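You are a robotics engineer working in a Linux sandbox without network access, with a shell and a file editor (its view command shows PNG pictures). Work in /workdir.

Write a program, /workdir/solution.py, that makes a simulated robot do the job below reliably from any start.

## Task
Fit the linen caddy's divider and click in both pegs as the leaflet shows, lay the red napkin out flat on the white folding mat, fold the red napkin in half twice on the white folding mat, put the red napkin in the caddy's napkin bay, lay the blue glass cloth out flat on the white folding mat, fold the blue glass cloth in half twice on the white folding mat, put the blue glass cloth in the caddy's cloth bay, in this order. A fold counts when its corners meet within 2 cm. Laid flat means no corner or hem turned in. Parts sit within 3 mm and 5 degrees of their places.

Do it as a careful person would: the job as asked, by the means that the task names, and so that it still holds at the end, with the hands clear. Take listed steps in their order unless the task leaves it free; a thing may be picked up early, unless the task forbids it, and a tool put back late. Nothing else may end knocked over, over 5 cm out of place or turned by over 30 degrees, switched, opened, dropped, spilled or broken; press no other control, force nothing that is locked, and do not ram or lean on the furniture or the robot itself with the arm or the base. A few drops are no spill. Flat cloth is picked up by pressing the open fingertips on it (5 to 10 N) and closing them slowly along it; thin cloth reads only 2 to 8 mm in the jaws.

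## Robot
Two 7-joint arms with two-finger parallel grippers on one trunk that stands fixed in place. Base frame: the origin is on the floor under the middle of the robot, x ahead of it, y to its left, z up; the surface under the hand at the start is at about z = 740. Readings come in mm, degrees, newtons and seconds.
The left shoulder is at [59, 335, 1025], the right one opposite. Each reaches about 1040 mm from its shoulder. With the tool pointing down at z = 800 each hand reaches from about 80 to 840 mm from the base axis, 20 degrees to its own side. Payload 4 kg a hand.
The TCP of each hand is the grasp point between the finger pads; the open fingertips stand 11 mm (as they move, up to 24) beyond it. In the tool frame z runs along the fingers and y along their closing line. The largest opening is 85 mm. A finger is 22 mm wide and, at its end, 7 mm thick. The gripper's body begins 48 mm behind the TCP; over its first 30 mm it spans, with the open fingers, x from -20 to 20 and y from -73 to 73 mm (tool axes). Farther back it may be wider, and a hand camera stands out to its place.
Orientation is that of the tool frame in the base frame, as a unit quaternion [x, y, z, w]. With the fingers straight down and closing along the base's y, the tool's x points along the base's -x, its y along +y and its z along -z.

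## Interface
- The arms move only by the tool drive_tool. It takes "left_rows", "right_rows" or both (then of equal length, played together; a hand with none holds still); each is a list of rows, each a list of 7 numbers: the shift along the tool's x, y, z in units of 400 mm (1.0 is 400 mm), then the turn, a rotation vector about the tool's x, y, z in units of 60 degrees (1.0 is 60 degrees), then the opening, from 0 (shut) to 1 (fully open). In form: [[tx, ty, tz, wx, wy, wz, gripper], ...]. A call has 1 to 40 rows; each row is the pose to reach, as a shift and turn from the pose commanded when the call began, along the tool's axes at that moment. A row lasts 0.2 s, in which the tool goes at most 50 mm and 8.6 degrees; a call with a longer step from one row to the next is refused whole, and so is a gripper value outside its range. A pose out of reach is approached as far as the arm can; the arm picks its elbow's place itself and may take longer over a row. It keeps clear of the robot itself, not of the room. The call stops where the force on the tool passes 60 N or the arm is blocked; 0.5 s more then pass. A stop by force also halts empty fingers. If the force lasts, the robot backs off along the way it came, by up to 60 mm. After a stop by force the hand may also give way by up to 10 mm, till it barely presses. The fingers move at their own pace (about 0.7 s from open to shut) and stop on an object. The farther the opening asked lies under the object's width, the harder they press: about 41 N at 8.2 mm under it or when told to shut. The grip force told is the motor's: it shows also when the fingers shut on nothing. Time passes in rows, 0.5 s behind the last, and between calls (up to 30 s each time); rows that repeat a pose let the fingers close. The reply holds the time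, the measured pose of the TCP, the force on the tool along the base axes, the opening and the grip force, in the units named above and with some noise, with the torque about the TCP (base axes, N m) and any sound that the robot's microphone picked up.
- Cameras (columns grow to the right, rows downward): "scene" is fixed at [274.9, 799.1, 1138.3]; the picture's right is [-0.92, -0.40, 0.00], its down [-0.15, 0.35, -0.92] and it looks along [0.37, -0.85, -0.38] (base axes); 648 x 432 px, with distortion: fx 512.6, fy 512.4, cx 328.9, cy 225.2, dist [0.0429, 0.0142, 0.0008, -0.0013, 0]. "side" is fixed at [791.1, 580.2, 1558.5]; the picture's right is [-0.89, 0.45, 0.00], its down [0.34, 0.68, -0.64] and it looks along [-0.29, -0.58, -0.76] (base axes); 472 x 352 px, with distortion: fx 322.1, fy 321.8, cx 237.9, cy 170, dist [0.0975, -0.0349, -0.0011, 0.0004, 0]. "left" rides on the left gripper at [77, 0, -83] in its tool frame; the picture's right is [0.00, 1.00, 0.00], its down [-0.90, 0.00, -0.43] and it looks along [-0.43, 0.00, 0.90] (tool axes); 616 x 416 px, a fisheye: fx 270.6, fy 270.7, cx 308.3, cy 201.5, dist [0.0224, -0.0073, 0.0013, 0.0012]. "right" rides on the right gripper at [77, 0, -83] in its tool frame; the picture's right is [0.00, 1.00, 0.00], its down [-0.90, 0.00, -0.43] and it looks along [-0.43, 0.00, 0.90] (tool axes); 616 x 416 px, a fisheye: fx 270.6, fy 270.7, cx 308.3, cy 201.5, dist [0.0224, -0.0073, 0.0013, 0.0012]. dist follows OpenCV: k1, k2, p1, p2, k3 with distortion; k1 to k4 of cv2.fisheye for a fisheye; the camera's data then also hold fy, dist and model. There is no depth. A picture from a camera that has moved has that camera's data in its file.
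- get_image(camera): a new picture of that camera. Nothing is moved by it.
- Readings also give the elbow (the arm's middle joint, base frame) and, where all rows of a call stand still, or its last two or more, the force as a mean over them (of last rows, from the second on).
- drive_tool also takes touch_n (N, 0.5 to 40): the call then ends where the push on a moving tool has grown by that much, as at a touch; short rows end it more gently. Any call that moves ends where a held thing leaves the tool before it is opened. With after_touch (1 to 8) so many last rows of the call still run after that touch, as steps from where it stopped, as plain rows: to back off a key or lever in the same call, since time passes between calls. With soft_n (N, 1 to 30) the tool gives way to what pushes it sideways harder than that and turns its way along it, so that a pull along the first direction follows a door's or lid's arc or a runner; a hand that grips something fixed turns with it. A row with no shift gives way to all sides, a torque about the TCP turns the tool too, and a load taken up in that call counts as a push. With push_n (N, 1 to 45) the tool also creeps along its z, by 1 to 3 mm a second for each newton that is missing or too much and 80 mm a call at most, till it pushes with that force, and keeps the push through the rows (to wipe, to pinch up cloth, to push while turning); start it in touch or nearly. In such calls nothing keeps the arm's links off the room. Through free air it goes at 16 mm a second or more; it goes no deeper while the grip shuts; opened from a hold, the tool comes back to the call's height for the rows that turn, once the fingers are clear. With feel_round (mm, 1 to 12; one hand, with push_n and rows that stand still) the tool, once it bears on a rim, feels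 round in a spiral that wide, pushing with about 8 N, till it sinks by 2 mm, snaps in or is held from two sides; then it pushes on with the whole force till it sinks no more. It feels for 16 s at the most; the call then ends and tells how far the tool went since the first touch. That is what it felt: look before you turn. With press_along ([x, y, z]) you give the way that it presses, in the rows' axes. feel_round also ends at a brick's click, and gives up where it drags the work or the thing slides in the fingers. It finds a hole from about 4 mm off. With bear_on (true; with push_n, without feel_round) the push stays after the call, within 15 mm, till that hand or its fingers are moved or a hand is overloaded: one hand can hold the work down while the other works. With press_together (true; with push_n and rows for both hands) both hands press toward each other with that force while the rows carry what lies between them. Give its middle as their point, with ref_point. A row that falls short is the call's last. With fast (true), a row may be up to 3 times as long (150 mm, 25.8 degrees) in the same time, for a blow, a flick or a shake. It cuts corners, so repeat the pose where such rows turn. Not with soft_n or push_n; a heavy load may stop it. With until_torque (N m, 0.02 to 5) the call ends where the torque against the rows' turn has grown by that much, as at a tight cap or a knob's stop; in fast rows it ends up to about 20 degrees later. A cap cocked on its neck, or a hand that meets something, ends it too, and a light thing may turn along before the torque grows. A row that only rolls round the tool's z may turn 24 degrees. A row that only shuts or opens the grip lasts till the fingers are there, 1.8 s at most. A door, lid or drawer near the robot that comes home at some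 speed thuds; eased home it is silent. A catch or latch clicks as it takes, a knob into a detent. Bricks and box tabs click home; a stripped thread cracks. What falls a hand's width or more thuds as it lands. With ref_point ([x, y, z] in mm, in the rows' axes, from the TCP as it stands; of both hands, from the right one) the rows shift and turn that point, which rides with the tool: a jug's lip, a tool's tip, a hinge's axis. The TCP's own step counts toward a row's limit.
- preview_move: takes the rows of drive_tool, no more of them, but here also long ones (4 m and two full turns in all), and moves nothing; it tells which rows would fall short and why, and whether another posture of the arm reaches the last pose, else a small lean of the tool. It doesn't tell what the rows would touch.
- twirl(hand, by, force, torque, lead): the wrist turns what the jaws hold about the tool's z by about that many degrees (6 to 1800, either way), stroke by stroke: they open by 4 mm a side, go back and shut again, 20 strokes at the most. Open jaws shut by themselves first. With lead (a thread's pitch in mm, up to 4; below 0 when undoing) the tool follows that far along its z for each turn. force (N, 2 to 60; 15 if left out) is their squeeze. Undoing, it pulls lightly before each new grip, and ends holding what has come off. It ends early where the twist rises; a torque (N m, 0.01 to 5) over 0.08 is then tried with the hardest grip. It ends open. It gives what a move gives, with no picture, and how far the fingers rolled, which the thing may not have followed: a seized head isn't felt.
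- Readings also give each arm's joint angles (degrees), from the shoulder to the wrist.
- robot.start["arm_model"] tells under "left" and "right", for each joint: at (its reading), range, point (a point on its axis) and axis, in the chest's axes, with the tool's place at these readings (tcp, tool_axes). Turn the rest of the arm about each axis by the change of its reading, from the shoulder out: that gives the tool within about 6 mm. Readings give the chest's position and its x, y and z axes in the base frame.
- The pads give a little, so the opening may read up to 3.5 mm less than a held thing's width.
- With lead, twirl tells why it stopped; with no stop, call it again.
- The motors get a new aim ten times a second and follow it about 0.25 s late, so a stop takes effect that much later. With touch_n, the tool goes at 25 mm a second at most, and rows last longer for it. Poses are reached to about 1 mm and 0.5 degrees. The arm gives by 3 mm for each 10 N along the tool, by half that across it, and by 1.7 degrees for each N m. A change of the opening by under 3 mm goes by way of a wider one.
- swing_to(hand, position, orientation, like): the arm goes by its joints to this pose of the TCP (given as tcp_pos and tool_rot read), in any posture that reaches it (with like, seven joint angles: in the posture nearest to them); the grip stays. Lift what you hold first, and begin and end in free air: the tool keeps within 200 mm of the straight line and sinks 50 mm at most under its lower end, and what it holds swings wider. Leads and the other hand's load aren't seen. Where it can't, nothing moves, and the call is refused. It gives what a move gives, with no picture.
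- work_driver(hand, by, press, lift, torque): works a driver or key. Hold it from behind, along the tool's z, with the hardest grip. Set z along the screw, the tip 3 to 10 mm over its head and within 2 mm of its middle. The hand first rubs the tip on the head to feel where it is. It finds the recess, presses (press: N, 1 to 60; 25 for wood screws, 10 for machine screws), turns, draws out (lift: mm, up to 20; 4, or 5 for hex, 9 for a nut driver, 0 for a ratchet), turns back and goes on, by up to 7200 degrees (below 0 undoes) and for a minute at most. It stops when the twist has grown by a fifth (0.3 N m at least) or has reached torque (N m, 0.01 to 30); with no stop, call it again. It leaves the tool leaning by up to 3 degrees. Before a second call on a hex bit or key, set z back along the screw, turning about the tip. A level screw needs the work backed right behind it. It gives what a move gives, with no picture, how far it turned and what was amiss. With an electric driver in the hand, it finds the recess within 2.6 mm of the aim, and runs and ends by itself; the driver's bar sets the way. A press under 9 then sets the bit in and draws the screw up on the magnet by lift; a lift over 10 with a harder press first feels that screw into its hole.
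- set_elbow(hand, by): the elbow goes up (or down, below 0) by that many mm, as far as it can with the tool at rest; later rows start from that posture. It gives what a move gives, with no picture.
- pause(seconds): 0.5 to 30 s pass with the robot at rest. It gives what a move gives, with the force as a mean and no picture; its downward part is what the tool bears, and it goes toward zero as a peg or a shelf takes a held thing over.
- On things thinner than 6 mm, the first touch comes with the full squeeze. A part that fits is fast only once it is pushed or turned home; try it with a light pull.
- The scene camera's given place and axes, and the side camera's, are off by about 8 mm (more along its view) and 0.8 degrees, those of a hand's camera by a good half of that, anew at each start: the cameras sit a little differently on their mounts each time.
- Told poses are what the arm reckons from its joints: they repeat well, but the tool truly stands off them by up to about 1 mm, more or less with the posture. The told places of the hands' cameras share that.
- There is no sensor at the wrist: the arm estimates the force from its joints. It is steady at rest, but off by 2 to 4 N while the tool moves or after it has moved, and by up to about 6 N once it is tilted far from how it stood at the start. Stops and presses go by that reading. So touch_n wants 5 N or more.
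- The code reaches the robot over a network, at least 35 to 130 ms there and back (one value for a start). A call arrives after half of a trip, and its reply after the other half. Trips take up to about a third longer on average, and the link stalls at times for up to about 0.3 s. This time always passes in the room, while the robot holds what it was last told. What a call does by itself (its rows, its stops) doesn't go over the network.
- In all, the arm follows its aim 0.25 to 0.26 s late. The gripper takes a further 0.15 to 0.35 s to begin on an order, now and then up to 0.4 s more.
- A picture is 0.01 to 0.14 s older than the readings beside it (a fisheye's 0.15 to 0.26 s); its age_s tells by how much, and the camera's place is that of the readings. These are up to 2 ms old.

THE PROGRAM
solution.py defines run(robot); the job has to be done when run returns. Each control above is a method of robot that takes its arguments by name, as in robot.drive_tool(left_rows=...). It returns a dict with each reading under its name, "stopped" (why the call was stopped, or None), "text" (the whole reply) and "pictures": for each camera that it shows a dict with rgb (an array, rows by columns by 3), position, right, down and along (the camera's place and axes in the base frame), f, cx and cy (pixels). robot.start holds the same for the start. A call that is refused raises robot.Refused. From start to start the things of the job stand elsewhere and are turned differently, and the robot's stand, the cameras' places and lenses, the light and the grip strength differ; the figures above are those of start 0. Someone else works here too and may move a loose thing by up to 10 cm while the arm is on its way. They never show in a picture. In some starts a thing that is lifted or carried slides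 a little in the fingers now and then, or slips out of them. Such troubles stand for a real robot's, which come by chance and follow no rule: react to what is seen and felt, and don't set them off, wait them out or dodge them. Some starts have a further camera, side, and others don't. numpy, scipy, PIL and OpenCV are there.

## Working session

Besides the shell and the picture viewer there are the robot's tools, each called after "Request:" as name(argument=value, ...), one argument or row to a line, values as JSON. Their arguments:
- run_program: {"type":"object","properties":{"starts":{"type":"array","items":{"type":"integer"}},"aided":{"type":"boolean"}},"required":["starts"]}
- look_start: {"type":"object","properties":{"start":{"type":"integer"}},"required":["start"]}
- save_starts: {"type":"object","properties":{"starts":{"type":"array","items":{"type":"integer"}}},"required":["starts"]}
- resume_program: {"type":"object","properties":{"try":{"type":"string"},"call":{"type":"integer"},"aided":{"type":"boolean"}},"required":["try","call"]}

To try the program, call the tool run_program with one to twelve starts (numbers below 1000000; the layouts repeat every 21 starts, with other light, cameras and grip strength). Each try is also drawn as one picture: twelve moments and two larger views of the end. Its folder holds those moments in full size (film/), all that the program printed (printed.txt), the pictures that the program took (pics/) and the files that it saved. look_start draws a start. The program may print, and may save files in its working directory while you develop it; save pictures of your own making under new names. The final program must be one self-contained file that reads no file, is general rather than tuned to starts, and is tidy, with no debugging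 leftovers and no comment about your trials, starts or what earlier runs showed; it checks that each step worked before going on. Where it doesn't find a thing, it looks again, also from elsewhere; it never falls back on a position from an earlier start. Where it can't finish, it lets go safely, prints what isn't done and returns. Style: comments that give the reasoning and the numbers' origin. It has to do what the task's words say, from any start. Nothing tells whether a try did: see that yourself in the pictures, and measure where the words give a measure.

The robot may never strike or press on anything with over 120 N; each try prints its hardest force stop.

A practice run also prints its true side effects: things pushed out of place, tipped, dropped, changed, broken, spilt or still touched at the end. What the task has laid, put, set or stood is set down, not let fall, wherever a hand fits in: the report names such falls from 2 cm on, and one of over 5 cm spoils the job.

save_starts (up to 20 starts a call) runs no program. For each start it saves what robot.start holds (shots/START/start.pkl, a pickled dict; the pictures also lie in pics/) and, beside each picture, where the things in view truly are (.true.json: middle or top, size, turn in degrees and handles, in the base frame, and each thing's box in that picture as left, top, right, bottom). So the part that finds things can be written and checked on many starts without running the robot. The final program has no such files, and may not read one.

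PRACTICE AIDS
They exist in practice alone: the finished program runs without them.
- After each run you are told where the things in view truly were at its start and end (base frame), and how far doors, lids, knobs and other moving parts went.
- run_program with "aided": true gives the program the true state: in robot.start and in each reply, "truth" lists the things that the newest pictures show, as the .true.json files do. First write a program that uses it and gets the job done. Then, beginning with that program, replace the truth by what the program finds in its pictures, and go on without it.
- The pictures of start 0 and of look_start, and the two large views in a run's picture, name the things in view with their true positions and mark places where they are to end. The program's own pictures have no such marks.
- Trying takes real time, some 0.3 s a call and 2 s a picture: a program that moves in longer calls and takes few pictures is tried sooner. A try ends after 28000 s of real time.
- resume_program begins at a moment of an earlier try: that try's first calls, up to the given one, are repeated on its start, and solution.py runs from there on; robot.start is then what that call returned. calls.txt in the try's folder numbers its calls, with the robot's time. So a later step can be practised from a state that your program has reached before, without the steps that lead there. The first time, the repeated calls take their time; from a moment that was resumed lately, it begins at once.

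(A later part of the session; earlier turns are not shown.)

Request:
run_program(
  starts=[4053,4075,4098,4120,4142,4166,4189,4211,4234,4256,4279,4301],
  aided=true,
)

```text
start 4053: the program ran to its end; ended at 645 s after 285 calls; force stops 0; side effects: none; picture: runs/083_start4053/film.png
truly, at the start (base frame, mm): caddy divider middle [737.0, -29.0, 779.0], turned -86.0 degrees; red marker peg middle [802.0, -79.0, 754.0], turned -17.0 degrees; blue marker peg middle [627.0, -157.0, 756.0], turned 151.0 degrees; red napkin middle [448.0, -328.0, 759.0], its own corners [[470.0, -340.0, 741.0], [373.0, -248.0, 741.0], [367.0, -292.0, 741.0], [442.0, -376.0, 741.0]], 25% lying open; white folding mat top [498.0, -35.0, 742.0], turned 90.0 degrees; caddy's napkin bay top [439.0, 253.0, 744.0], turned 90.0 degrees; blue glass cloth middle [591.0, -462.0, 762.0], its own corners [[521.0, -461.0, 743.0], [561.0, -524.0, 741.0], [643.0, -514.0, 741.0], [577.0, -440.0, 741.0]], 23% lying open; caddy's cloth bay top [635.0, 253.0, 744.0], turned 90.0 degrees; linen caddy middle [537.0, 266.0, 760.0], turned 0.0 degrees; parts holder middle [720.0, -30.0, 754.0], turned -86.0 degrees
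truly, at the end (base frame, mm): caddy divider middle [538.0, 261.0, 769.0], turned -90.0 degrees; red marker peg middle [438.0, 372.0, 786.0], turned -80.0 degrees; blue marker peg middle [638.0, 372.0, 786.0], turned -165.0 degrees; red napkin middle [450.0, -328.0, 759.0], its own corners [[470.0, -340.0, 741.0], [416.0, -246.0, 740.0], [367.0, -292.0, 741.0], [442.0, -376.0, 741.0]], 25% lying open; white folding mat top [498.0, -35.0, 742.0], turned 90.0 degrees; caddy's napkin bay top [440.0, 261.0, 744.0], turned 90.0 degrees; blue glass cloth middle [641.0, 265.0, 751.0], its own corners [[578.0, 192.0, 745.0], [584.0, 186.0, 752.0], [581.0, 184.0, 756.0], [577.0, 198.0, 759.0]], 24% lying open; caddy's cloth bay top [636.0, 261.0, 744.0], turned 90.0 degrees; descaler carton middle [439.0, 540.0, 749.0], turned -4.0 degrees; test strip case middle [564.0, 545.0, 748.0], turned 5.0 degrees; brown mailer right inner wall middle [462.0, 652.0, 741.0], turned to 0.0 degrees (shut 90.0, open 0.0); brown mailer right wall top middle [462.0, 689.0, 741.0], turned to 0.0 degrees (shut 90.0, open 0.0); brown mailer right outer wall middle [462.0, 727.0, 741.0], turned to -0.0 degrees (shut 90.0, open 0.0); brown mailer right back ear middle [549.0, 741.0, 741.0], turned to 0.0 degrees (shut 90.0, open 0.0); brown mailer right front ear middle [375.0, 741.0, 741.0], turned to -0.0 degrees (shut 90.0, open 0.0); linen caddy middle [538.0, 274.0, 760.0], turned 0.0 degrees
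truly, parts that move: brown mailer right inner wall turns from 90 (shut) to 0 (open) degrees: 0 at the start, 0 to 0 on the way, 0 at the end; brown mailer right wall top turns from 90 (shut) to 0 (open) degrees: 0 at the start, 0 to 0 on the way, 0 at the end; brown mailer right outer wall turns from 90 (shut) to 0 (open) degrees: -0 at the start, -0 to -0 on the way, -0 at the end; brown mailer right back ear turns from 90 (shut) to 0 (open) degrees: 0 at the start, 0 to 0 on the way, 0 at the end; brown mailer right front ear turns from 90 (shut) to 0 (open) degrees: -0 at the start, -0 to -0 on the way, -0 at the end; brown mailer right lid wing turns from 90 (shut) to 0 (open) degrees: 0 at the start, 0 to 0 on the way, 0 at the end

start 4075: the program ran to its end; ended at 694 s after 282 calls; force stops 0; side effects: none; picture: runs/083_start4075/film.png
truly, at the start (base frame, mm): caddy divider middle [625.0, -135.0, 779.0], turned -90.0 degrees; red marker peg middle [500.0, -258.0, 756.0], turned -87.0 degrees; blue marker peg middle [430.0, -168.0, 756.0], turned 79.0 degrees; red napkin middle [348.0, -428.0, 759.0], its own corners [[370.0, -440.0, 741.0], [273.0, -348.0, 741.0], [267.0, -392.0, 741.0], [342.0, -476.0, 741.0]], 25% lying open; white folding mat top [398.0, -135.0, 742.0], turned 90.0 degrees; caddy's napkin bay top [339.0, 153.0, 744.0], turned 90.0 degrees; blue glass cloth middle [491.0, -562.0, 762.0], its own corners [[421.0, -561.0, 743.0], [461.0, -624.0, 741.0], [543.0, -614.0, 741.0], [477.0, -540.0, 741.0]], 23% lying open; caddy's cloth bay top [535.0, 153.0, 744.0], turned 90.0 degrees; test strip case middle [464.0, 445.0, 748.0], turned 5.0 degrees; descaler carton middle [339.0, 440.0, 749.0], turned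 -4.0 degrees; brown mailer right inner wall middle [362.0, 552.0, 741.0], turned to 0.0 degrees (shut 90.0, open 0.0); brown mailer right lid wing middle [537.0, 648.0, 741.0], turned to 0.0 degrees (shut 90.0, open 0.0); brown mailer right back ear middle [449.0, 641.0, 741.0], turned to 0.0 degrees (shut 90.0, open 0.0); brown mailer right wall top middle [362.0, 589.0, 741.0], turned to 0.0 degrees (shut 90.0, open 0.0); brown mailer right outer wall middle [362.0, 627.0, 741.0], turned to -0.0 degrees (shut 90.0, open 0.0)
truly, at the end (base frame, mm): caddy divider middle [437.0, 160.0, 769.0], turned -90.0 degrees; red marker peg middle [337.0, 271.0, 786.0], turned -41.0 degrees; blue marker peg middle [537.0, 271.0, 786.0], turned 140.0 degrees; red napkin middle [344.0, 167.0, 749.0], its own corners [[293.0, 67.0, 745.0], [294.0, 85.0, 746.0], [304.0, 79.0, 747.0], [272.0, 104.0, 745.0]], 26% lying open; white folding mat top [398.0, -135.0, 742.0], turned 90.0 degrees; caddy's napkin bay top [339.0, 160.0, 744.0], turned 90.0 degrees; blue glass cloth middle [491.0, -562.0, 762.0], its own corners [[421.0, -561.0, 743.0], [461.0, -624.0, 741.0], [543.0, -614.0, 741.0], [477.0, -540.0, 741.0]], 23% lying open; caddy's cloth bay top [535.0, 160.0, 744.0], turned 90.0 degrees; test strip case middle [464.0, 445.0, 748.0], turned 5.0 degrees; brown mailer right inner wall middle [362.0, 552.0, 741.0], turned to 0.0 degrees (shut 90.0, open 0.0); brown mailer right back ear middle [449.0, 641.0, 741.0], turned to 0.0 degrees (shut 90.0, open 0.0); brown mailer right wall top middle [362.0, 589.0, 741.0], turned to 0.0 degrees (shut 90.0, open 0.0); brown mailer right outer wall middle [362.0, 627.0, 741.0], turned to -0.0 degrees (shut 90.0, open 0.0); descaler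 carton middle [339.0, 440.0, 749.0], turned -4.0 degrees; brown mailer right front ear middle [275.0, 641.0, 741.0], turned to -0.0 degrees (shut 90.0, open 0.0); brown mailer back wall middle [450.0, 760.0, 741.0], turned to -0.0 degrees (shut 90.0, open 0.0)
truly, parts that move: brown mailer right inner wall turns from 90 (shut) to 0 (open) degrees: 0 at the start, 0 to 0 on the way, 0 at the end; brown mailer right lid wing turns from 90 (shut) to 0 (open) degrees: 0 at the start, 0 to 0 on the way, 0 at the end; brown mailer right back ear turns from 90 (shut) to 0 (open) degrees: 0 at the start, 0 to 0 on the way, 0 at the end; brown mailer right wall top turns from 90 (shut) to 0 (open) degrees: 0 at the start, 0 to 0 on the way, 0 at the end; brown mailer right outer wall turns from 90 (shut) to 0 (open) degrees: -0 at the start, -0 to -0 on the way, -0 at the end; brown mailer right front ear turns from 90 (shut) to 0 (open) degrees: -0 at the start, -0 to -0 on the way, -0 at the end; brown mailer back wall turns from 90 (shut) to 0 (open) degrees: -0 at the start, -0 to -0 on the way, -0 at the end; brown mailer front wall turns from 90 (shut) to 0 (open) degrees: 0 at the start, 0 to 0 on the way, 0 at the end

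start 4098: the program ran to its end; ended at 834 s after 389 calls; force stops 0; side effects: glass cloth is still touched; picture: runs/083_start4098/film.png
truly, at the start (base frame, mm): caddy divider middle [685.0, -76.0, 779.0], turned -94.0 degrees; red marker peg middle [747.0, -62.0, 754.0], turned 161.0 degrees; blue marker peg middle [669.0, 115.0, 754.0], turned 66.0 degrees; red napkin middle [398.0, -328.0, 759.0], its own corners [[420.0, -340.0, 741.0], [323.0, -248.0, 741.0], [317.0, -292.0, 741.0], [392.0, -376.0, 741.0]], 25% lying open; white folding mat top [448.0, -35.0, 742.0], turned 90.0 degrees; caddy's napkin bay top [389.0, 253.0, 744.0], turned 90.0 degrees; blue glass cloth middle [541.0, -462.0, 762.0], its own corners [[471.0, -461.0, 743.0], [511.0, -524.0, 741.0], [593.0, -514.0, 741.0], [527.0, -440.0, 741.0]], 23% lying open; caddy's cloth bay top [585.0, 253.0, 744.0], turned 90.0 degrees; parts holder middle [668.0, -74.0, 754.0], turned -94.0 degrees; linen caddy middle [487.0, 266.0, 760.0], turned 0.0 degrees
truly, at the end (base frame, mm): caddy divider middle [488.0, 257.0, 769.0], turned -90.0 degrees; red marker peg middle [388.0, 369.0, 786.0], turned -153.0 degrees; blue marker peg middle [588.0, 369.0, 786.0], turned 82.0 degrees; red napkin middle [403.0, -327.0, 758.0], its own corners [[420.0, -339.0, 741.0], [331.0, -256.0, 741.0], [317.0, -292.0, 741.0], [392.0, -376.0, 741.0]], 27% lying open; white folding mat top [448.0, -35.0, 742.0], turned 90.0 degrees; caddy's napkin bay top [390.0, 258.0, 744.0], turned 90.0 degrees; blue glass cloth middle [449.0, -32.0, 927.0], its own corners [[406.0, 103.0, 779.0], [446.0, -153.0, 785.0], [449.0, -142.0, 1074.0], [447.0, 73.0, 1073.0]], 14% lying open; caddy's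 cloth bay top [586.0, 258.0, 744.0], turned 90.0 degrees; linen caddy middle [488.0, 270.0, 760.0], turned 0.0 degrees; parts holder middle [669.0, -74.0, 754.0], turned -94.0 degrees
truly, parts that move: brown mailer right inner wall turns from 90 (shut) to 0 (open) degrees: 0 at the start, 0 to 0 on the way, 0 at the end; brown mailer right wall top turns from 90 (shut) to 0 (open) degrees: 0 at the start, 0 to 0 on the way, 0 at the end; brown mailer right outer wall turns from 90 (shut) to 0 (open) degrees: -0 at the start, -0 to -0 on the way, -0 at the end; brown mailer right back ear turns from 90 (shut) to 0 (open) degrees: 0 at the start, 0 to 0 on the way, 0 at the end; brown mailer right lid wing turns from 90 (shut) to 0 (open) degrees: 0 at the start, 0 to 0 on the way, 0 at the end; brown mailer right front ear turns from 90 (shut) to 0 (open) degrees: -0 at the start, -0 to -0 on the way, -0 at the end; brown mailer back wall turns from 90 (shut) to 0 (open) degrees: -0 at the start, -0 to -0 on the way, -0 at the end

start 4120: the program ran to its end; ended at 582 s after 256 calls; force stops 0; side effects: none; picture: runs/083_start4120/film.png
truly, at the start (base frame, mm): caddy divider middle [725.0, -135.0, 779.0], turned -90.0 degrees; red marker peg middle [611.0, -268.0, 756.0], turned 0.0 degrees; blue marker peg middle [779.0, 4.0, 754.0], turned -92.0 degrees; red napkin middle [448.0, -428.0, 759.0], its own corners [[470.0, -440.0, 741.0], [372.0, -348.0, 741.0], [367.0, -392.0, 741.0], [442.0, -477.0, 741.0]], 25% lying open; white folding mat top [497.0, -135.0, 742.0], turned 90.0 degrees; caddy's napkin bay top [439.0, 153.0, 744.0], turned 90.0 degrees; blue glass cloth middle [591.0, -562.0, 762.0], its own corners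 [[521.0, -561.0, 743.0], [560.0, -624.0, 741.0], [642.0, -614.0, 741.0], [577.0, -540.0, 741.0]], 23% lying open; caddy's cloth bay top [635.0, 153.0, 744.0], turned 90.0 degrees; brown mailer right inner wall middle [462.0, 552.0, 741.0], turned to 0.0 degrees (shut 90.0, open 0.0); descaler carton middle [439.0, 440.0, 749.0], turned -4.0 degrees; test strip case middle [564.0, 445.0, 748.0], turned 5.0 degrees; brown mailer right wall top middle [462.0, 589.0, 741.0], turned to 0.0 degrees (shut 90.0, open 0.0); brown mailer right outer wall middle [462.0, 627.0, 741.0], turned to -0.0 degrees (shut 90.0, open 0.0); brown mailer right back ear middle [549.0, 641.0, 741.0], turned to 0.0 degrees (shut 90.0, open 0.0); brown mailer right front ear middle [375.0, 641.0, 741.0], turned to -0.0 degrees (shut 90.0, open 0.0); brown mailer right lid wing middle [637.0, 647.0, 741.0], turned to 0.0 degrees (shut 90.0, open 0.0)
truly, at the end (base frame, mm): caddy divider middle [538.0, 157.0, 769.0], turned -90.0 degrees; red marker peg middle [437.0, 268.0, 786.0], turned 60.0 degrees; blue marker peg middle [637.0, 268.0, 786.0], turned -76.0 degrees; red napkin middle [437.0, 155.0, 749.0], its own corners [[362.0, 77.0, 745.0], [362.0, 107.0, 762.0], [361.0, 90.0, 754.0], [365.0, 88.0, 746.0]], 26% lying open; white folding mat top [497.0, -135.0, 742.0], turned 90.0 degrees; caddy's napkin bay top [439.0, 157.0, 744.0], turned 90.0 degrees; blue glass cloth middle [591.0, -562.0, 762.0], its own corners [[521.0, -561.0, 743.0], [560.0, -624.0, 741.0], [642.0, -614.0, 741.0], [577.0, -540.0, 741.0]], 23% lying open; caddy's cloth bay top [635.0, 157.0, 744.0], turned 90.0 degrees; brown mailer right inner wall middle [462.0, 552.0, 741.0], turned to 0.0 degrees (shut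 90.0, open 0.0); brown mailer right wall top middle [462.0, 589.0, 741.0], turned to 0.0 degrees (shut 90.0, open 0.0); descaler carton middle [439.0, 440.0, 749.0], turned -4.0 degrees; brown mailer right outer wall middle [462.0, 627.0, 741.0], turned to -0.0 degrees (shut 90.0, open 0.0); test strip case middle [564.0, 445.0, 748.0], turned 5.0 degrees; brown mailer right back ear middle [549.0, 641.0, 741.0], turned to 0.0 degrees (shut 90.0, open 0.0); brown mailer right front ear middle [375.0, 641.0, 741.0], turned to -0.0 degrees (shut 90.0, open 0.0); brown mailer right lid wing middle [637.0, 647.0, 741.0], turned to 0.0 degrees (shut 90.0, open 0.0)
truly, parts that move: brown mailer right inner wall turns from 90 (shut) to 0 (open) degrees: 0 at the start, 0 to 0 on the way, 0 at the end; brown mailer right wall top turns from 90 (shut) to 0 (open) degrees: 0 at the start, 0 to 0 on the way, 0 at the end; brown mailer right outer wall turns from 90 (shut) to 0 (open) degrees: -0 at the start, -0 to -0 on the way, -0 at the end; brown mailer right back ear turns from 90 (shut) to 0 (open) degrees: 0 at the start, 0 to 0 on the way, 0 at the end; brown mailer right front ear turns from 90 (shut) to 0 (open) degrees: -0 at the start, -0 to -0 on the way, -0 at the end; brown mailer right lid wing turns from 90 (shut) to 0 (open) degrees: 0 at the start, 0 to 0 on the way, 0 at the end; brown mailer lid turns from 90 (shut) to 0 (open) degrees: -0 at the start, -0 to -0 on the way, -0 at the end; brown mailer tuck flap turns from 90 (shut) to 0 (open) degrees: -0 at the start, -0 to -0 on the way, -0 at the end

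start 4142: the program ran to its end; ended at 740 s after 308 calls; force stops 0; side effects: none; picture: runs/083_start4142/film.png
truly, at the start (base frame, mm): caddy divider middle [771.0, -146.0, 779.0], turned -90.0 degrees; red marker peg middle [860.0, -223.0, 754.0], turned 11.0 degrees; blue marker peg middle [665.0, -257.0, 756.0], turned -58.0 degrees; red napkin middle [498.0, -478.0, 759.0], its own corners [[520.0, -490.0, 741.0], [422.0, -398.0, 741.0], [417.0, -442.0, 741.0], [492.0, -527.0, 741.0]], 25% lying open; white folding mat top [547.0, -185.0, 742.0], turned 90.0 degrees; caddy's napkin bay top [489.0, 103.0, 744.0], turned 90.0 degrees; blue glass cloth middle [641.0, -612.0, 762.0], its own corners [[571.0, -611.0, 743.0], [610.0, -674.0, 741.0], [692.0, -664.0, 741.0], [627.0, -590.0, 741.0]], 23% lying open; caddy's cloth bay top [685.0, 103.0, 744.0], turned 90.0 degrees; linen caddy middle [587.0, 115.0, 760.0], turned 0.0 degrees; parts holder middle [754.0, -146.0, 754.0], turned -90.0 degrees
truly, at the end (base frame, mm): caddy divider middle [588.0, 109.0, 769.0], turned -90.0 degrees; red marker peg middle [488.0, 221.0, 786.0], turned 41.0 degrees; blue marker peg middle [689.0, 220.0, 786.0], turned -58.0 degrees; red napkin middle [499.0, -478.0, 759.0], its own corners [[520.0, -490.0, 741.0], [422.0, -398.0, 741.0], [417.0, -442.0, 741.0], [492.0, -527.0, 741.0]], 26% lying open; white folding mat top [547.0, -185.0, 742.0], turned 90.0 degrees; caddy's napkin bay top [490.0, 110.0, 744.0], turned 90.0 degrees; blue glass cloth middle [692.0, 116.0, 751.0], its own corners [[642.0, 27.0, 749.0], [632.0, 33.0, 753.0], [644.0, 44.0, 758.0], [640.0, 35.0, 750.0]], 26% lying open; caddy's cloth bay top [686.0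, 109.0, 744.0], turned 90.0 degrees; brown mailer right wall top middle [512.0, 539.0, 741.0], turned to 0.0 degrees (shut 90.0, open 0.0); brown mailer right inner wall middle [512.0, 502.0, 741.0], turned to 0.0 degrees (shut 90.0, open 0.0); brown mailer right outer wall middle [512.0, 577.0, 741.0], turned to -0.0 degrees (shut 90.0, open 0.0); brown mailer right front ear middle [425.0, 591.0, 741.0], turned to -0.0 degrees (shut 90.0, open 0.0); descaler carton middle [489.0, 390.0, 749.0], turned -4.0 degrees; test strip case middle [614.0, 395.0, 748.0], turned 5.0 degrees
truly, parts that move: brown mailer right inner wall turns from 90 (shut) to 0 (open) degrees: 0 at the start, 0 to 0 on the way, 0 at the end; brown mailer right wall top turns from 90 (shut) to 0 (open) degrees: 0 at the start, 0 to 0 on the way, 0 at the end; brown mailer right outer wall turns from 90 (shut) to 0 (open) degrees: -0 at the start, -0 to -0 on the way, -0 at the end; brown mailer right back ear turns from 90 (shut) to 0 (open) degrees: 0 at the start, 0 to 0 on the way, 0 at the end; brown mailer right lid wing turns from 90 (shut) to 0 (open) degrees: 0 at the start, 0 to 0 on the way, 0 at the end; brown mailer right front ear turns from 90 (shut) to 0 (open) degrees: -0 at the start, -0 to -0 on the way, -0 at the end; brown mailer front wall turns from 90 (shut) to 0 (open) degrees: 0 at the start, 0 to 0 on the way, 0 at the end; brown mailer lid turns from 90 (shut) to 0 (open) degrees: -0 at the start, -0 to -0 on the way, -0 at the end

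start 4166: the program ran to its end; ended at 831 s after 364 calls; force stops 0; side effects: none; picture: runs/083_start4166/film.png
truly, at the start (base frame, mm): caddy divider middle [718.0, -97.0, 779.0], turned -89.0 degrees; red marker peg middle [721.0, -231.0, 754.0], turned 170.0 degrees; blue marker peg middle [798.0, -93.0, 754.0], turned -102.0 degrees; red napkin middle [448.0, -378.0, 759.0], its own corners [[470.0, -390.0, 741.0], [372.0, -298.0, 741.0], [367.0, -342.0, 741.0], [442.0, -427.0, 741.0]], 25% lying open; white folding mat top [497.0, -85.0, 742.0], turned 90.0 degrees; caddy's napkin bay top [439.0, 203.0, 744.0], turned 90.0 degrees; blue glass cloth middle [591.0, -512.0, 762.0], its own corners [[521.0, -511.0, 743.0], [560.0, -574.0, 741.0], [642.0, -564.0, 741.0], [577.0, -490.0, 741.0]], 23% lying open; caddy's cloth bay top [635.0, 203.0, 744.0], turned 90.0 degrees; linen caddy middle [537.0, 215.0, 760.0], turned 0.0 degrees; parts holder middle [701.0, -97.0, 754.0], turned -89.0 degrees; leaflet middle [940.0, 2.0, 873.0], turned -91.0 degrees
truly, at the end (base frame, mm): caddy divider middle [641.0, 284.0, 769.0], turned -101.0 degrees; red marker peg middle [564.0, 412.0, 786.0], turned -96.0 degrees; blue marker peg middle [760.0, 373.0, 786.0], turned -115.0 degrees; red napkin middle [507.0, -155.0, 749.0], its own corners [[588.0, -288.0, 768.0], [379.0, -240.0, 742.0], [352.0, -43.0, 744.0], [637.0, -35.0, 751.0]], 76% lying open; white folding mat top [497.0, -85.0, 742.0], turned 90.0 degrees; caddy's napkin bay top [544.0, 303.0, 744.0], turned 79.0 degrees; blue glass cloth middle [591.0, -512.0, 762.0], its own corners [[521.0, -511.0, 743.0], [560.0, -574.0, 741.0], [642.0, -564.0, 741.0], [577.0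, -490.0, 741.0]], 23% lying open; caddy's cloth bay top [737.0, 265.0, 744.0], turned 79.0 degrees; parts holder middle [701.0, -97.0, 754.0], turned -89.0 degrees; leaflet middle [946.0, 0.0, 873.0], turned -93.0 degrees; linen caddy middle [643.0, 296.0, 760.0], turned -11.0 degrees
truly, parts that move: brown mailer right inner wall turns from 90 (shut) to 0 (open) degrees: 0 at the start, 0 to 0 on the way, 0 at the end; brown mailer right wall top turns from 90 (shut) to 0 (open) degrees: 0 at the start, 0 to 0 on the way, 0 at the end; brown mailer right outer wall turns from 90 (shut) to 0 (open) degrees: -0 at the start, -0 to -0 on the way, -0 at the end; brown mailer right back ear turns from 90 (shut) to 0 (open) degrees: 0 at the start, 0 to 0 on the way, 0 at the end; brown mailer right lid wing turns from 90 (shut) to 0 (open) degrees: 0 at the start, 0 to 0 on the way, 0 at the end; brown mailer right front ear turns from 90 (shut) to 0 (open) degrees: -0 at the start, -0 to -0 on the way, -0 at the end

start 4189: the program ran to its end; ended at 832 s after 296 calls; force stops 0; side effects: glass cloth is still touched; picture: runs/083_start4189/film.png
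truly, at the start (base frame, mm): caddy divider middle [820.0, -143.0, 779.0], turned -88.0 degrees; red marker peg middle [867.0, -1.0, 754.0], turned -16.0 degrees; blue marker peg middle [627.0, -164.0, 756.0], turned 10.0 degrees; red napkin middle [548.0, -378.0, 759.0], its own corners [[570.0, -390.0, 741.0], [472.0, -298.0, 741.0], [467.0, -342.0, 741.0], [542.0, -427.0, 741.0]], 25% lying open; white folding mat top [597.0, -85.0, 742.0], turned 90.0 degrees; caddy's napkin bay top [539.0, 203.0, 744.0], turned 90.0 degrees; blue glass cloth middle [691.0, -512.0, 762.0], its own corners [[621.0, -511.0, 743.0], [660.0, -574.0, 741.0], [742.0, -564.0, 741.0], [677.0, -490.0, 741.0]], 23% lying open; caddy's cloth bay top [735.0, 203.0, 744.0], turned 90.0 degrees; linen caddy middle [637.0, 215.0, 760.0], turned 0.0 degrees
truly, at the end (base frame, mm): caddy divider middle [637.0, 202.0, 769.0], turned -90.0 degrees; red marker peg middle [536.0, 312.0, 786.0], turned 44.0 degrees; blue marker peg middle [737.0, 312.0, 786.0], turned 55.0 degrees; red napkin middle [548.0, -378.0, 759.0], its own corners [[570.0, -390.0, 741.0], [472.0, -299.0, 741.0], [467.0, -342.0, 741.0], [542.0, -427.0, 741.0]], 26% lying open; white folding mat top [597.0, -85.0, 742.0], turned 90.0 degrees; caddy's napkin bay top [538.0, 201.0, 744.0], turned 90.0 degrees; blue glass cloth middle [593.0, 47.0, 953.0], its own corners [[601.0, 47.0, 1172.0], [609.0, 116.0, 928.0], [569.0, 8.0, 775.0], [608.0, 90.0, 891.0]], 16% lying open; caddy's cloth bay top [734.0, 201.0, 744.0], turned 90.0 degrees; descaler carton middle [539.0, 490.0, 749.0], turned -4.0 degrees; brown mailer right inner wall middle [562.0, 602.0, 741.0], turned to 0.0 degrees (shut 90.0, open 0.0); brown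 mailer right wall top middle [562.0, 639.0, 741.0], turned to 0.0 degrees (shut 90.0, open 0.0); brown mailer right front ear middle [475.0, 691.0, 741.0], turned to -0.0 degrees (shut 90.0, open 0.0); brown mailer right outer wall middle [562.0, 677.0, 741.0], turned to -0.0 degrees (shut 90.0, open 0.0); test strip case middle [664.0, 495.0, 748.0], turned 5.0 degrees; brown mailer right back ear middle [649.0, 691.0, 741.0], turned to 0.0 degrees (shut 90.0, open 0.0); brown mailer front wall middle [474.0, 810.0, 741.0], turned to 0.0 degrees (shut 90.0, open 0.0)
truly, parts that move: brown mailer right inner wall turns from 90 (shut) to 0 (open) degrees: 0 at the start, 0 to 0 on the way, 0 at the end; brown mailer right wall top turns from 90 (shut) to 0 (open) degrees: 0 at the start, 0 to 0 on the way, 0 at the end; brown mailer right outer wall turns from 90 (shut) to 0 (open) degrees: -0 at the start, -0 to -0 on the way, -0 at the end; brown mailer right back ear turns from 90 (shut) to 0 (open) degrees: 0 at the start, 0 to 0 on the way, 0 at the end; brown mailer right lid wing turns from 90 (shut) to 0 (open) degrees: 0 at the start, 0 to 0 on the way, 0 at the end; brown mailer right front ear turns from 90 (shut) to 0 (open) degrees: -0 at the start, -0 to -0 on the way, -0 at the end; brown mailer front wall turns from 90 (shut) to 0 (open) degrees: 0 at the start, 0 to 0 on the way, 0 at the end

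start 4211: the program ran to its end; ended at 703 s after 306 calls; force stops 0; side effects: none; picture: runs/083_start4211/film.png
truly, at the start (base frame, mm): caddy divider middle [825.0, -35.0, 779.0], turned -90.0 degrees; red marker peg middle [662.0, -164.0, 756.0], turned -58.0 degrees; blue marker peg middle [897.0, 54.0, 754.0], turned -162.0 degrees; red napkin middle [548.0, -328.0, 759.0], its own corners [[570.0, -340.0, 741.0], [473.0, -248.0, 741.0], [467.0, -292.0, 741.0], [542.0, -376.0, 741.0]], 25% lying open; white folding mat top [598.0, -35.0, 742.0], turned 90.0 degrees; caddy's napkin bay top [539.0, 253.0, 744.0], turned 90.0 degrees; blue glass cloth middle [691.0, -461.0, 762.0], its own corners [[621.0, -461.0, 743.0], [661.0, -524.0, 741.0], [743.0, -514.0, 741.0], [677.0, -440.0, 741.0]], 23% lying open; caddy's cloth bay top [735.0, 253.0, 744.0], turned 90.0 degrees; linen caddy middle [637.0, 266.0, 760.0], turned 0.0 degrees; parts holder middle [808.0, -35.0, 754.0], turned -90.0 degrees
truly, at the end (base frame, mm): caddy divider middle [638.0, 258.0, 769.0], turned -90.0 degrees; red marker peg middle [538.0, 371.0, 786.0], turned -58.0 degrees; blue marker peg middle [738.0, 370.0, 786.0], turned -179.0 degrees; red napkin middle [541.0, 262.0, 748.0], its own corners [[465.0, 178.0, 745.0], [464.0, 209.0, 758.0], [478.0, 193.0, 753.0], [476.0, 188.0, 754.0]], 28% lying open; white folding mat top [598.0, -35.0, 742.0], turned 90.0 degrees; caddy's napkin bay top [540.0, 260.0, 744.0], turned 90.0 degrees; blue glass cloth middle [691.0, -461.0, 762.0], its own corners [[621.0, -461.0, 743.0], [661.0, -524.0, 741.0], [743.0, -514.0, 741.0], [677.0, -440.0, 741.0]], 23% lying open; caddy's cloth bay top [736.0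, 259.0, 744.0], turned 90.0 degrees; descaler carton middle [539.0, 540.0, 749.0], turned -4.0 degrees; brown mailer right inner wall middle [562.0, 652.0, 741.0], turned to 0.0 degrees (shut 90.0, open 0.0); brown mailer right wall top middle [562.0, 689.0, 741.0], turned to 0.0 degrees (shut 90.0, open 0.0); brown mailer right front ear middle [475.0, 741.0, 741.0], turned to -0.0 degrees (shut 90.0, open 0.0); brown mailer right outer wall middle [562.0, 727.0, 741.0], turned to -0.0 degrees (shut 90.0, open 0.0); brown mailer right back ear middle [649.0, 741.0, 741.0], turned to 0.0 degrees (shut 90.0, open 0.0); linen caddy middle [638.0, 272.0, 760.0], turned 0.0 degrees; brown mailer front wall middle [473.0, 860.0, 741.0], turned to 0.0 degrees (shut 90.0, open 0.0)
truly, parts that move: brown mailer right inner wall turns from 90 (shut) to 0 (open) degrees: 0 at the start, 0 to 0 on the way, 0 at the end; brown mailer right wall top turns from 90 (shut) to 0 (open) degrees: 0 at the start, 0 to 0 on the way, 0 at the end; brown mailer right outer wall turns from 90 (shut) to 0 (open) degrees: -0 at the start, -0 to -0 on the way, -0 at the end; brown mailer right front ear turns from 90 (shut) to 0 (open) degrees: -0 at the start, -0 to -0 on the way, -0 at the end; brown mailer right back ear turns from 90 (shut) to 0 (open) degrees: 0 at the start, 0 to 0 on the way, 0 at the end; brown mailer front wall turns from 90 (shut) to 0 (open) degrees: 0 at the start, 0 to 0 on the way, 0 at the end

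start 4234: the program ran to its end; ended at 831 s after 331 calls; force stops 0; side effects: glass cloth is still touched; picture: runs/083_start4234/film.png
truly, at the start (base frame, mm): caddy divider middle [687.0, -114.0, 779.0], turned -94.0 degrees; red marker peg middle [701.0, -278.0, 754.0], turned -161.0 degrees; blue marker peg middle [741.0, -220.0, 754.0], turned 173.0 degrees; red napkin middle [398.0, -428.0, 759.0], its own corners [[420.0, -440.0, 741.0], [323.0, -348.0, 741.0], [317.0, -392.0, 741.0], [392.0, -476.0, 741.0]], 25% lying open; white folding mat top [448.0, -135.0, 742.0], turned 90.0 degrees; caddy's napkin bay top [389.0, 153.0, 744.0], turned 90.0 degrees; blue glass cloth middle [541.0, -562.0, 762.0], its own corners [[471.0, -561.0, 743.0], [511.0, -624.0, 741.0], [593.0, -614.0, 741.0], [527.0, -540.0, 741.0]], 23% lying open; caddy's cloth bay top [585.0, 153.0, 744.0], turned 90.0 degrees; linen caddy middle [487.0, 166.0, 760.0], turned 0.0 degrees; parts holder middle [670.0, -112.0, 754.0], turned -94.0 degrees; leaflet middle [885.0, -145.0, 873.0], turned -89.0 degrees
truly, at the end (base frame, mm): caddy divider middle [487.0, 160.0, 769.0], turned -90.0 degrees; red marker peg middle [387.0, 272.0, 786.0], turned -101.0 degrees; blue marker peg middle [587.0, 272.0, 786.0], turned -158.0 degrees; red napkin middle [398.0, -428.0, 759.0], its own corners [[420.0, -440.0, 741.0], [322.0, -349.0, 741.0], [317.0, -392.0, 741.0], [392.0, -476.0, 741.0]], 26% lying open; white folding mat top [448.0, -135.0, 742.0], turned 90.0 degrees; caddy's napkin bay top [389.0, 161.0, 744.0], turned 90.0 degrees; blue glass cloth middle [445.0, -123.0, 1007.0], its own corners [[447.0, 15.0, 1089.0], [472.0, -88.0, 891.0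], [448.0, -281.0, 1067.0], [457.0, -186.0, 1042.0]], 29% lying open; caddy's cloth bay top [585.0, 160.0, 744.0], turned 90.0 degrees; linen caddy middle [487.0, 173.0, 760.0], turned 0.0 degrees; parts holder middle [670.0, -112.0, 754.0], turned -94.0 degrees
truly, parts that move: brown mailer right inner wall turns from 90 (shut) to 0 (open) degrees: 0 at the start, 0 to 0 on the way, 0 at the end; brown mailer right wall top turns from 90 (shut) to 0 (open) degrees: 0 at the start, 0 to 0 on the way, 0 at the end; brown mailer right outer wall turns from 90 (shut) to 0 (open) degrees: -0 at the start, -0 to -0 on the way, -0 at the end; brown mailer right back ear turns from 90 (shut) to 0 (open) degrees: 0 at the start, 0 to 0 on the way, 0 at the end; brown mailer right lid wing turns from 90 (shut) to 0 (open) degrees: 0 at the start, 0 to 0 on the way, 0 at the end; brown mailer right front ear turns from 90 (shut) to 0 (open) degrees: -0 at the start, -0 to -0 on the way, -0 at the end; brown mailer back wall turns from 90 (shut) to 0 (open) degrees: -0 at the start, -0 to -0 on the way, -0 at the end; brown mailer lid turns from 90 (shut) to 0 (open) degrees: -0 at the start, -0 to -0 on the way, -0 at the end

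start 4256: the program ran to its end; ended at 739 s after 332 calls; force stops 0; side effects: none; picture: runs/083_start4256/film.png
truly, at the start (base frame, mm): caddy divider middle [784.0, 14.0, 779.0], turned -98.0 degrees; red marker peg middle [648.0, -79.0, 756.0], turned -107.0 degrees; blue marker peg middle [809.0, -179.0, 754.0], turned 153.0 degrees; red napkin middle [498.0, -328.0, 759.0], its own corners [[520.0, -340.0, 741.0], [422.0, -248.0, 741.0], [417.0, -292.0, 741.0], [492.0, -377.0, 741.0]], 25% lying open; white folding mat top [547.0, -35.0, 742.0], turned 90.0 degrees; caddy's napkin bay top [489.0, 253.0, 744.0], turned 90.0 degrees; blue glass cloth middle [641.0, -462.0, 762.0], its own corners [[571.0, -461.0, 743.0], [610.0, -524.0, 741.0], [692.0, -514.0, 741.0], [627.0, -440.0, 741.0]], 23% lying open; caddy's cloth bay top [685.0, 253.0, 744.0], turned 90.0 degrees; linen caddy middle [587.0, 265.0, 760.0], turned 0.0 degrees; parts holder middle [767.0, 17.0, 754.0], turned -98.0 degrees
truly, at the end (base frame, mm): caddy divider middle [589.0, 259.0, 769.0], turned -91.0 degrees; red marker peg middle [489.0, 371.0, 786.0], turned -27.0 degrees; blue marker peg middle [689.0, 369.0, 786.0], turned 124.0 degrees; red napkin middle [492.0, 263.0, 750.0], its own corners [[428.0, 177.0, 745.0], [426.0, 206.0, 761.0], [418.0, 193.0, 752.0], [422.0, 191.0, 746.0]], 26% lying open; white folding mat top [547.0, -35.0, 742.0], turned 90.0 degrees; caddy's napkin bay top [490.0, 260.0, 744.0], turned 89.0 degrees; blue glass cloth middle [641.0, -462.0, 762.0], its own corners [[571.0, -461.0, 743.0], [610.0, -524.0, 741.0], [692.0, -514.0, 741.0], [627.0, -440.0, 741.0]], 23% lying open; caddy's cloth bay top [686.0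, 258.0, 744.0], turned 89.0 degrees; descaler carton middle [489.0, 540.0, 749.0], turned -4.0 degrees; brown mailer right inner wall middle [512.0, 652.0, 741.0], turned to 0.0 degrees (shut 90.0, open 0.0); test strip case middle [614.0, 545.0, 748.0], turned 5.0 degrees; brown mailer right wall top middle [512.0, 689.0, 741.0], turned to 0.0 degrees (shut 90.0, open 0.0); brown mailer right outer wall middle [512.0, 727.0, 741.0], turned to -0.0 degrees (shut 90.0, open 0.0); brown mailer right front ear middle [425.0, 741.0, 741.0], turned to -0.0 degrees (shut 90.0, open 0.0); brown mailer right back ear middle [599.0, 741.0, 741.0], turned to 0.0 degrees (shut 90.0, open 0.0); linen caddy middle [588.0, 272.0, 760.0], turned -1.0 degrees
truly, parts that move: brown mailer right inner wall turns from 90 (shut) to 0 (open) degrees: 0 at the start, 0 to 0 on the way, 0 at the end; brown mailer right wall top turns from 90 (shut) to 0 (open) degrees: 0 at the start, 0 to 0 on the way, 0 at the end; brown mailer right outer wall turns from 90 (shut) to 0 (open) degrees: -0 at the start, -0 to -0 on the way, -0 at the end; brown mailer right front ear turns from 90 (shut) to 0 (open) degrees: -0 at the start, -0 to -0 on the way, -0 at the end; brown mailer right back ear turns from 90 (shut) to 0 (open) degrees: 0 at the start, 0 to 0 on the way, 0 at the end; brown mailer right lid wing turns from 90 (shut) to 0 (open) degrees: 0 at the start, 0 to 0 on the way, 0 at the end

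start 4279: the program ran to its end; ended at 647 s after 283 calls; force stops 0; side effects: none; picture: runs/083_start4279/film.png
truly, at the start (base frame, mm): caddy divider middle [674.0, 15.0, 779.0], turned -90.0 degrees; red marker peg middle [752.0, -23.0, 754.0], turned -85.0 degrees; blue marker peg middle [514.0, -17.0, 756.0], turned -7.0 degrees; red napkin middle [398.0, -278.0, 759.0], its own corners [[420.0, -290.0, 741.0], [323.0, -198.0, 741.0], [317.0, -242.0, 741.0], [392.0, -326.0, 741.0]], 25% lying open; white folding mat top [447.0, 15.0, 742.0], turned 90.0 degrees; caddy's napkin bay top [389.0, 303.0, 744.0], turned 90.0 degrees; blue glass cloth middle [541.0, -412.0, 762.0], its own corners [[471.0, -411.0, 743.0], [511.0, -474.0, 741.0], [593.0, -464.0, 741.0], [527.0, -390.0, 741.0]], 23% lying open; caddy's cloth bay top [585.0, 303.0, 744.0], turned 90.0 degrees; linen caddy middle [487.0, 316.0, 760.0], turned 0.0 degrees; parts holder middle [657.0, 15.0, 754.0], turned -90.0 degrees
truly, at the end (base frame, mm): caddy divider middle [487.0, 297.0, 769.0], turned -90.0 degrees; red marker peg middle [387.0, 407.0, 786.0], turned -55.0 degrees; blue marker peg middle [588.0, 407.0, 786.0], turned 56.0 degrees; red napkin middle [398.0, -278.0, 759.0], its own corners [[420.0, -290.0, 741.0], [323.0, -198.0, 741.0], [317.0, -242.0, 741.0], [392.0, -326.0, 741.0]], 25% lying open; white folding mat top [447.0, 15.0, 742.0], turned 90.0 degrees; caddy's napkin bay top [389.0, 296.0, 744.0], turned 90.0 degrees; blue glass cloth middle [589.0, 296.0, 750.0], its own corners [[650.0, 215.0, 752.0], [666.0, 234.0, 754.0], [656.0, 216.0, 746.0], [659.0, 230.0, 754.0]], 27% lying open; caddy's cloth bay top [585.0, 296.0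, 744.0], turned 90.0 degrees; test strip case middle [514.0, 595.0, 748.0], turned 5.0 degrees; descaler carton middle [389.0, 590.0, 749.0], turned -4.0 degrees; brown mailer right inner wall middle [412.0, 702.0, 741.0], turned to 0.0 degrees (shut 90.0, open 0.0); brown mailer right wall top middle [412.0, 739.0, 741.0], turned to 0.0 degrees (shut 90.0, open 0.0); linen caddy middle [487.0, 309.0, 760.0], turned 0.0 degrees; brown mailer right outer wall middle [412.0, 777.0, 741.0], turned to -0.0 degrees (shut 90.0, open 0.0); brown mailer right back ear middle [499.0, 791.0, 741.0], turned to 0.0 degrees (shut 90.0, open 0.0); brown mailer right lid wing middle [587.0, 798.0, 741.0], turned to 0.0 degrees (shut 90.0, open 0.0)
truly, parts that move: brown mailer right inner wall turns from 90 (shut) to 0 (open) degrees: 0 at the start, 0 to 0 on the way, 0 at the end; brown mailer right wall top turns from 90 (shut) to 0 (open) degrees: 0 at the start, 0 to 0 on the way, 0 at the end; brown mailer right outer wall turns from 90 (shut) to 0 (open) degrees: -0 at the start, -0 to -0 on the way, -0 at the end; brown mailer right back ear turns from 90 (shut) to 0 (open) degrees: 0 at the start, 0 to 0 on the way, 0 at the end; brown mailer right lid wing turns from 90 (shut) to 0 (open) degrees: 0 at the start, 0 to 0 on the way, 0 at the end; brown mailer right front ear turns from 90 (shut) to 0 (open) degrees: -0 at the start, -0 to -0 on the way, -0 at the end

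start 4301: the program ran to its end; ended at 619 s after 274 calls; force stops 0; side effects: none; picture: runs/083_start4301/film.png
truly, at the start (base frame, mm): caddy divider middle [777.0, -136.0, 779.0], turned -93.0 degrees; red marker peg middle [601.0, -160.0, 756.0], turned 90.0 degrees; blue marker peg middle [607.0, -221.0, 756.0], turned -49.0 degrees; red napkin middle [498.0, -428.0, 759.0], its own corners [[520.0, -440.0, 741.0], [423.0, -348.0, 741.0], [417.0, -392.0, 741.0], [492.0, -476.0, 741.0]], 25% lying open; white folding mat top [548.0, -135.0, 742.0], turned 90.0 degrees; caddy's napkin bay top [489.0, 153.0, 744.0], turned 90.0 degrees; blue glass cloth middle [641.0, -562.0, 762.0], its own corners [[571.0, -561.0, 743.0], [611.0, -624.0, 741.0], [693.0, -614.0, 741.0], [627.0, -540.0, 741.0]], 23% lying open; caddy's cloth bay top [685.0, 153.0, 744.0], turned 90.0 degrees; linen caddy middle [587.0, 166.0, 760.0], turned 0.0 degrees
truly, at the end (base frame, mm): caddy divider middle [588.0, 161.0, 769.0], turned -90.0 degrees; red marker peg middle [488.0, 272.0, 786.0], turned 28.0 degrees; blue marker peg middle [688.0, 272.0, 786.0], turned -4.0 degrees; red napkin middle [487.0, 161.0, 748.0], its own corners [[410.0, 81.0, 745.0], [417.0, 109.0, 763.0], [427.0, 90.0, 754.0], [429.0, 83.0, 751.0]], 27% lying open; white folding mat top [548.0, -135.0, 742.0], turned 90.0 degrees; caddy's napkin bay top [490.0, 161.0, 744.0], turned 90.0 degrees; blue glass cloth middle [641.0, -562.0, 762.0], its own corners [[571.0, -561.0, 743.0], [611.0, -624.0, 741.0], [693.0, -614.0, 741.0], [627.0, -540.0, 741.0]], 23% lying open; caddy's cloth bay top [686.0, 161.0, 744.0], turned 90.0 degrees; brown mailer right inner wall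 middle [512.0, 552.0, 741.0], turned to 0.0 degrees (shut 90.0, open 0.0); descaler carton middle [489.0, 440.0, 749.0], turned -4.0 degrees; brown mailer right wall top middle [512.0, 589.0, 741.0], turned to 0.0 degrees (shut 90.0, open 0.0); brown mailer right outer wall middle [512.0, 627.0, 741.0], turned to -0.0 degrees (shut 90.0, open 0.0); brown mailer right front ear middle [425.0, 641.0, 741.0], turned to -0.0 degrees (shut 90.0, open 0.0); test strip case middle [614.0, 445.0, 748.0], turned 5.0 degrees; brown mailer right back ear middle [599.0, 641.0, 741.0], turned to 0.0 degrees (shut 90.0, open 0.0); brown mailer middle [512.0, 760.0, 741.0], turned -90.0 degrees
truly, parts that move: brown mailer right inner wall turns from 90 (shut) to 0 (open) degrees: 0 at the start, 0 to 0 on the way, 0 at the end; brown mailer right wall top turns from 90 (shut) to 0 (open) degrees: 0 at the start, 0 to 0 on the way, 0 at the end; brown mailer right outer wall turns from 90 (shut) to 0 (open) degrees: -0 at the start, -0 to -0 on the way, -0 at the end; brown mailer right back ear turns from 90 (shut) to 0 (open) degrees: 0 at the start, 0 to 0 on the way, 0 at the end; brown mailer right lid wing turns from 90 (shut) to 0 (open) degrees: 0 at the start, 0 to 0 on the way, 0 at the end; brown mailer right front ear turns from 90 (shut) to 0 (open) degrees: -0 at the start, -0 to -0 on the way, -0 at the end; brown mailer front wall turns from 90 (shut) to 0 (open) degrees: 0 at the start, 0 to 0 on the way, 0 at the end; brown mailer lid turns from 90 (shut) to 0 (open) degrees: -0 at the start, -0 to -0 on the way, -0 at the end
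```

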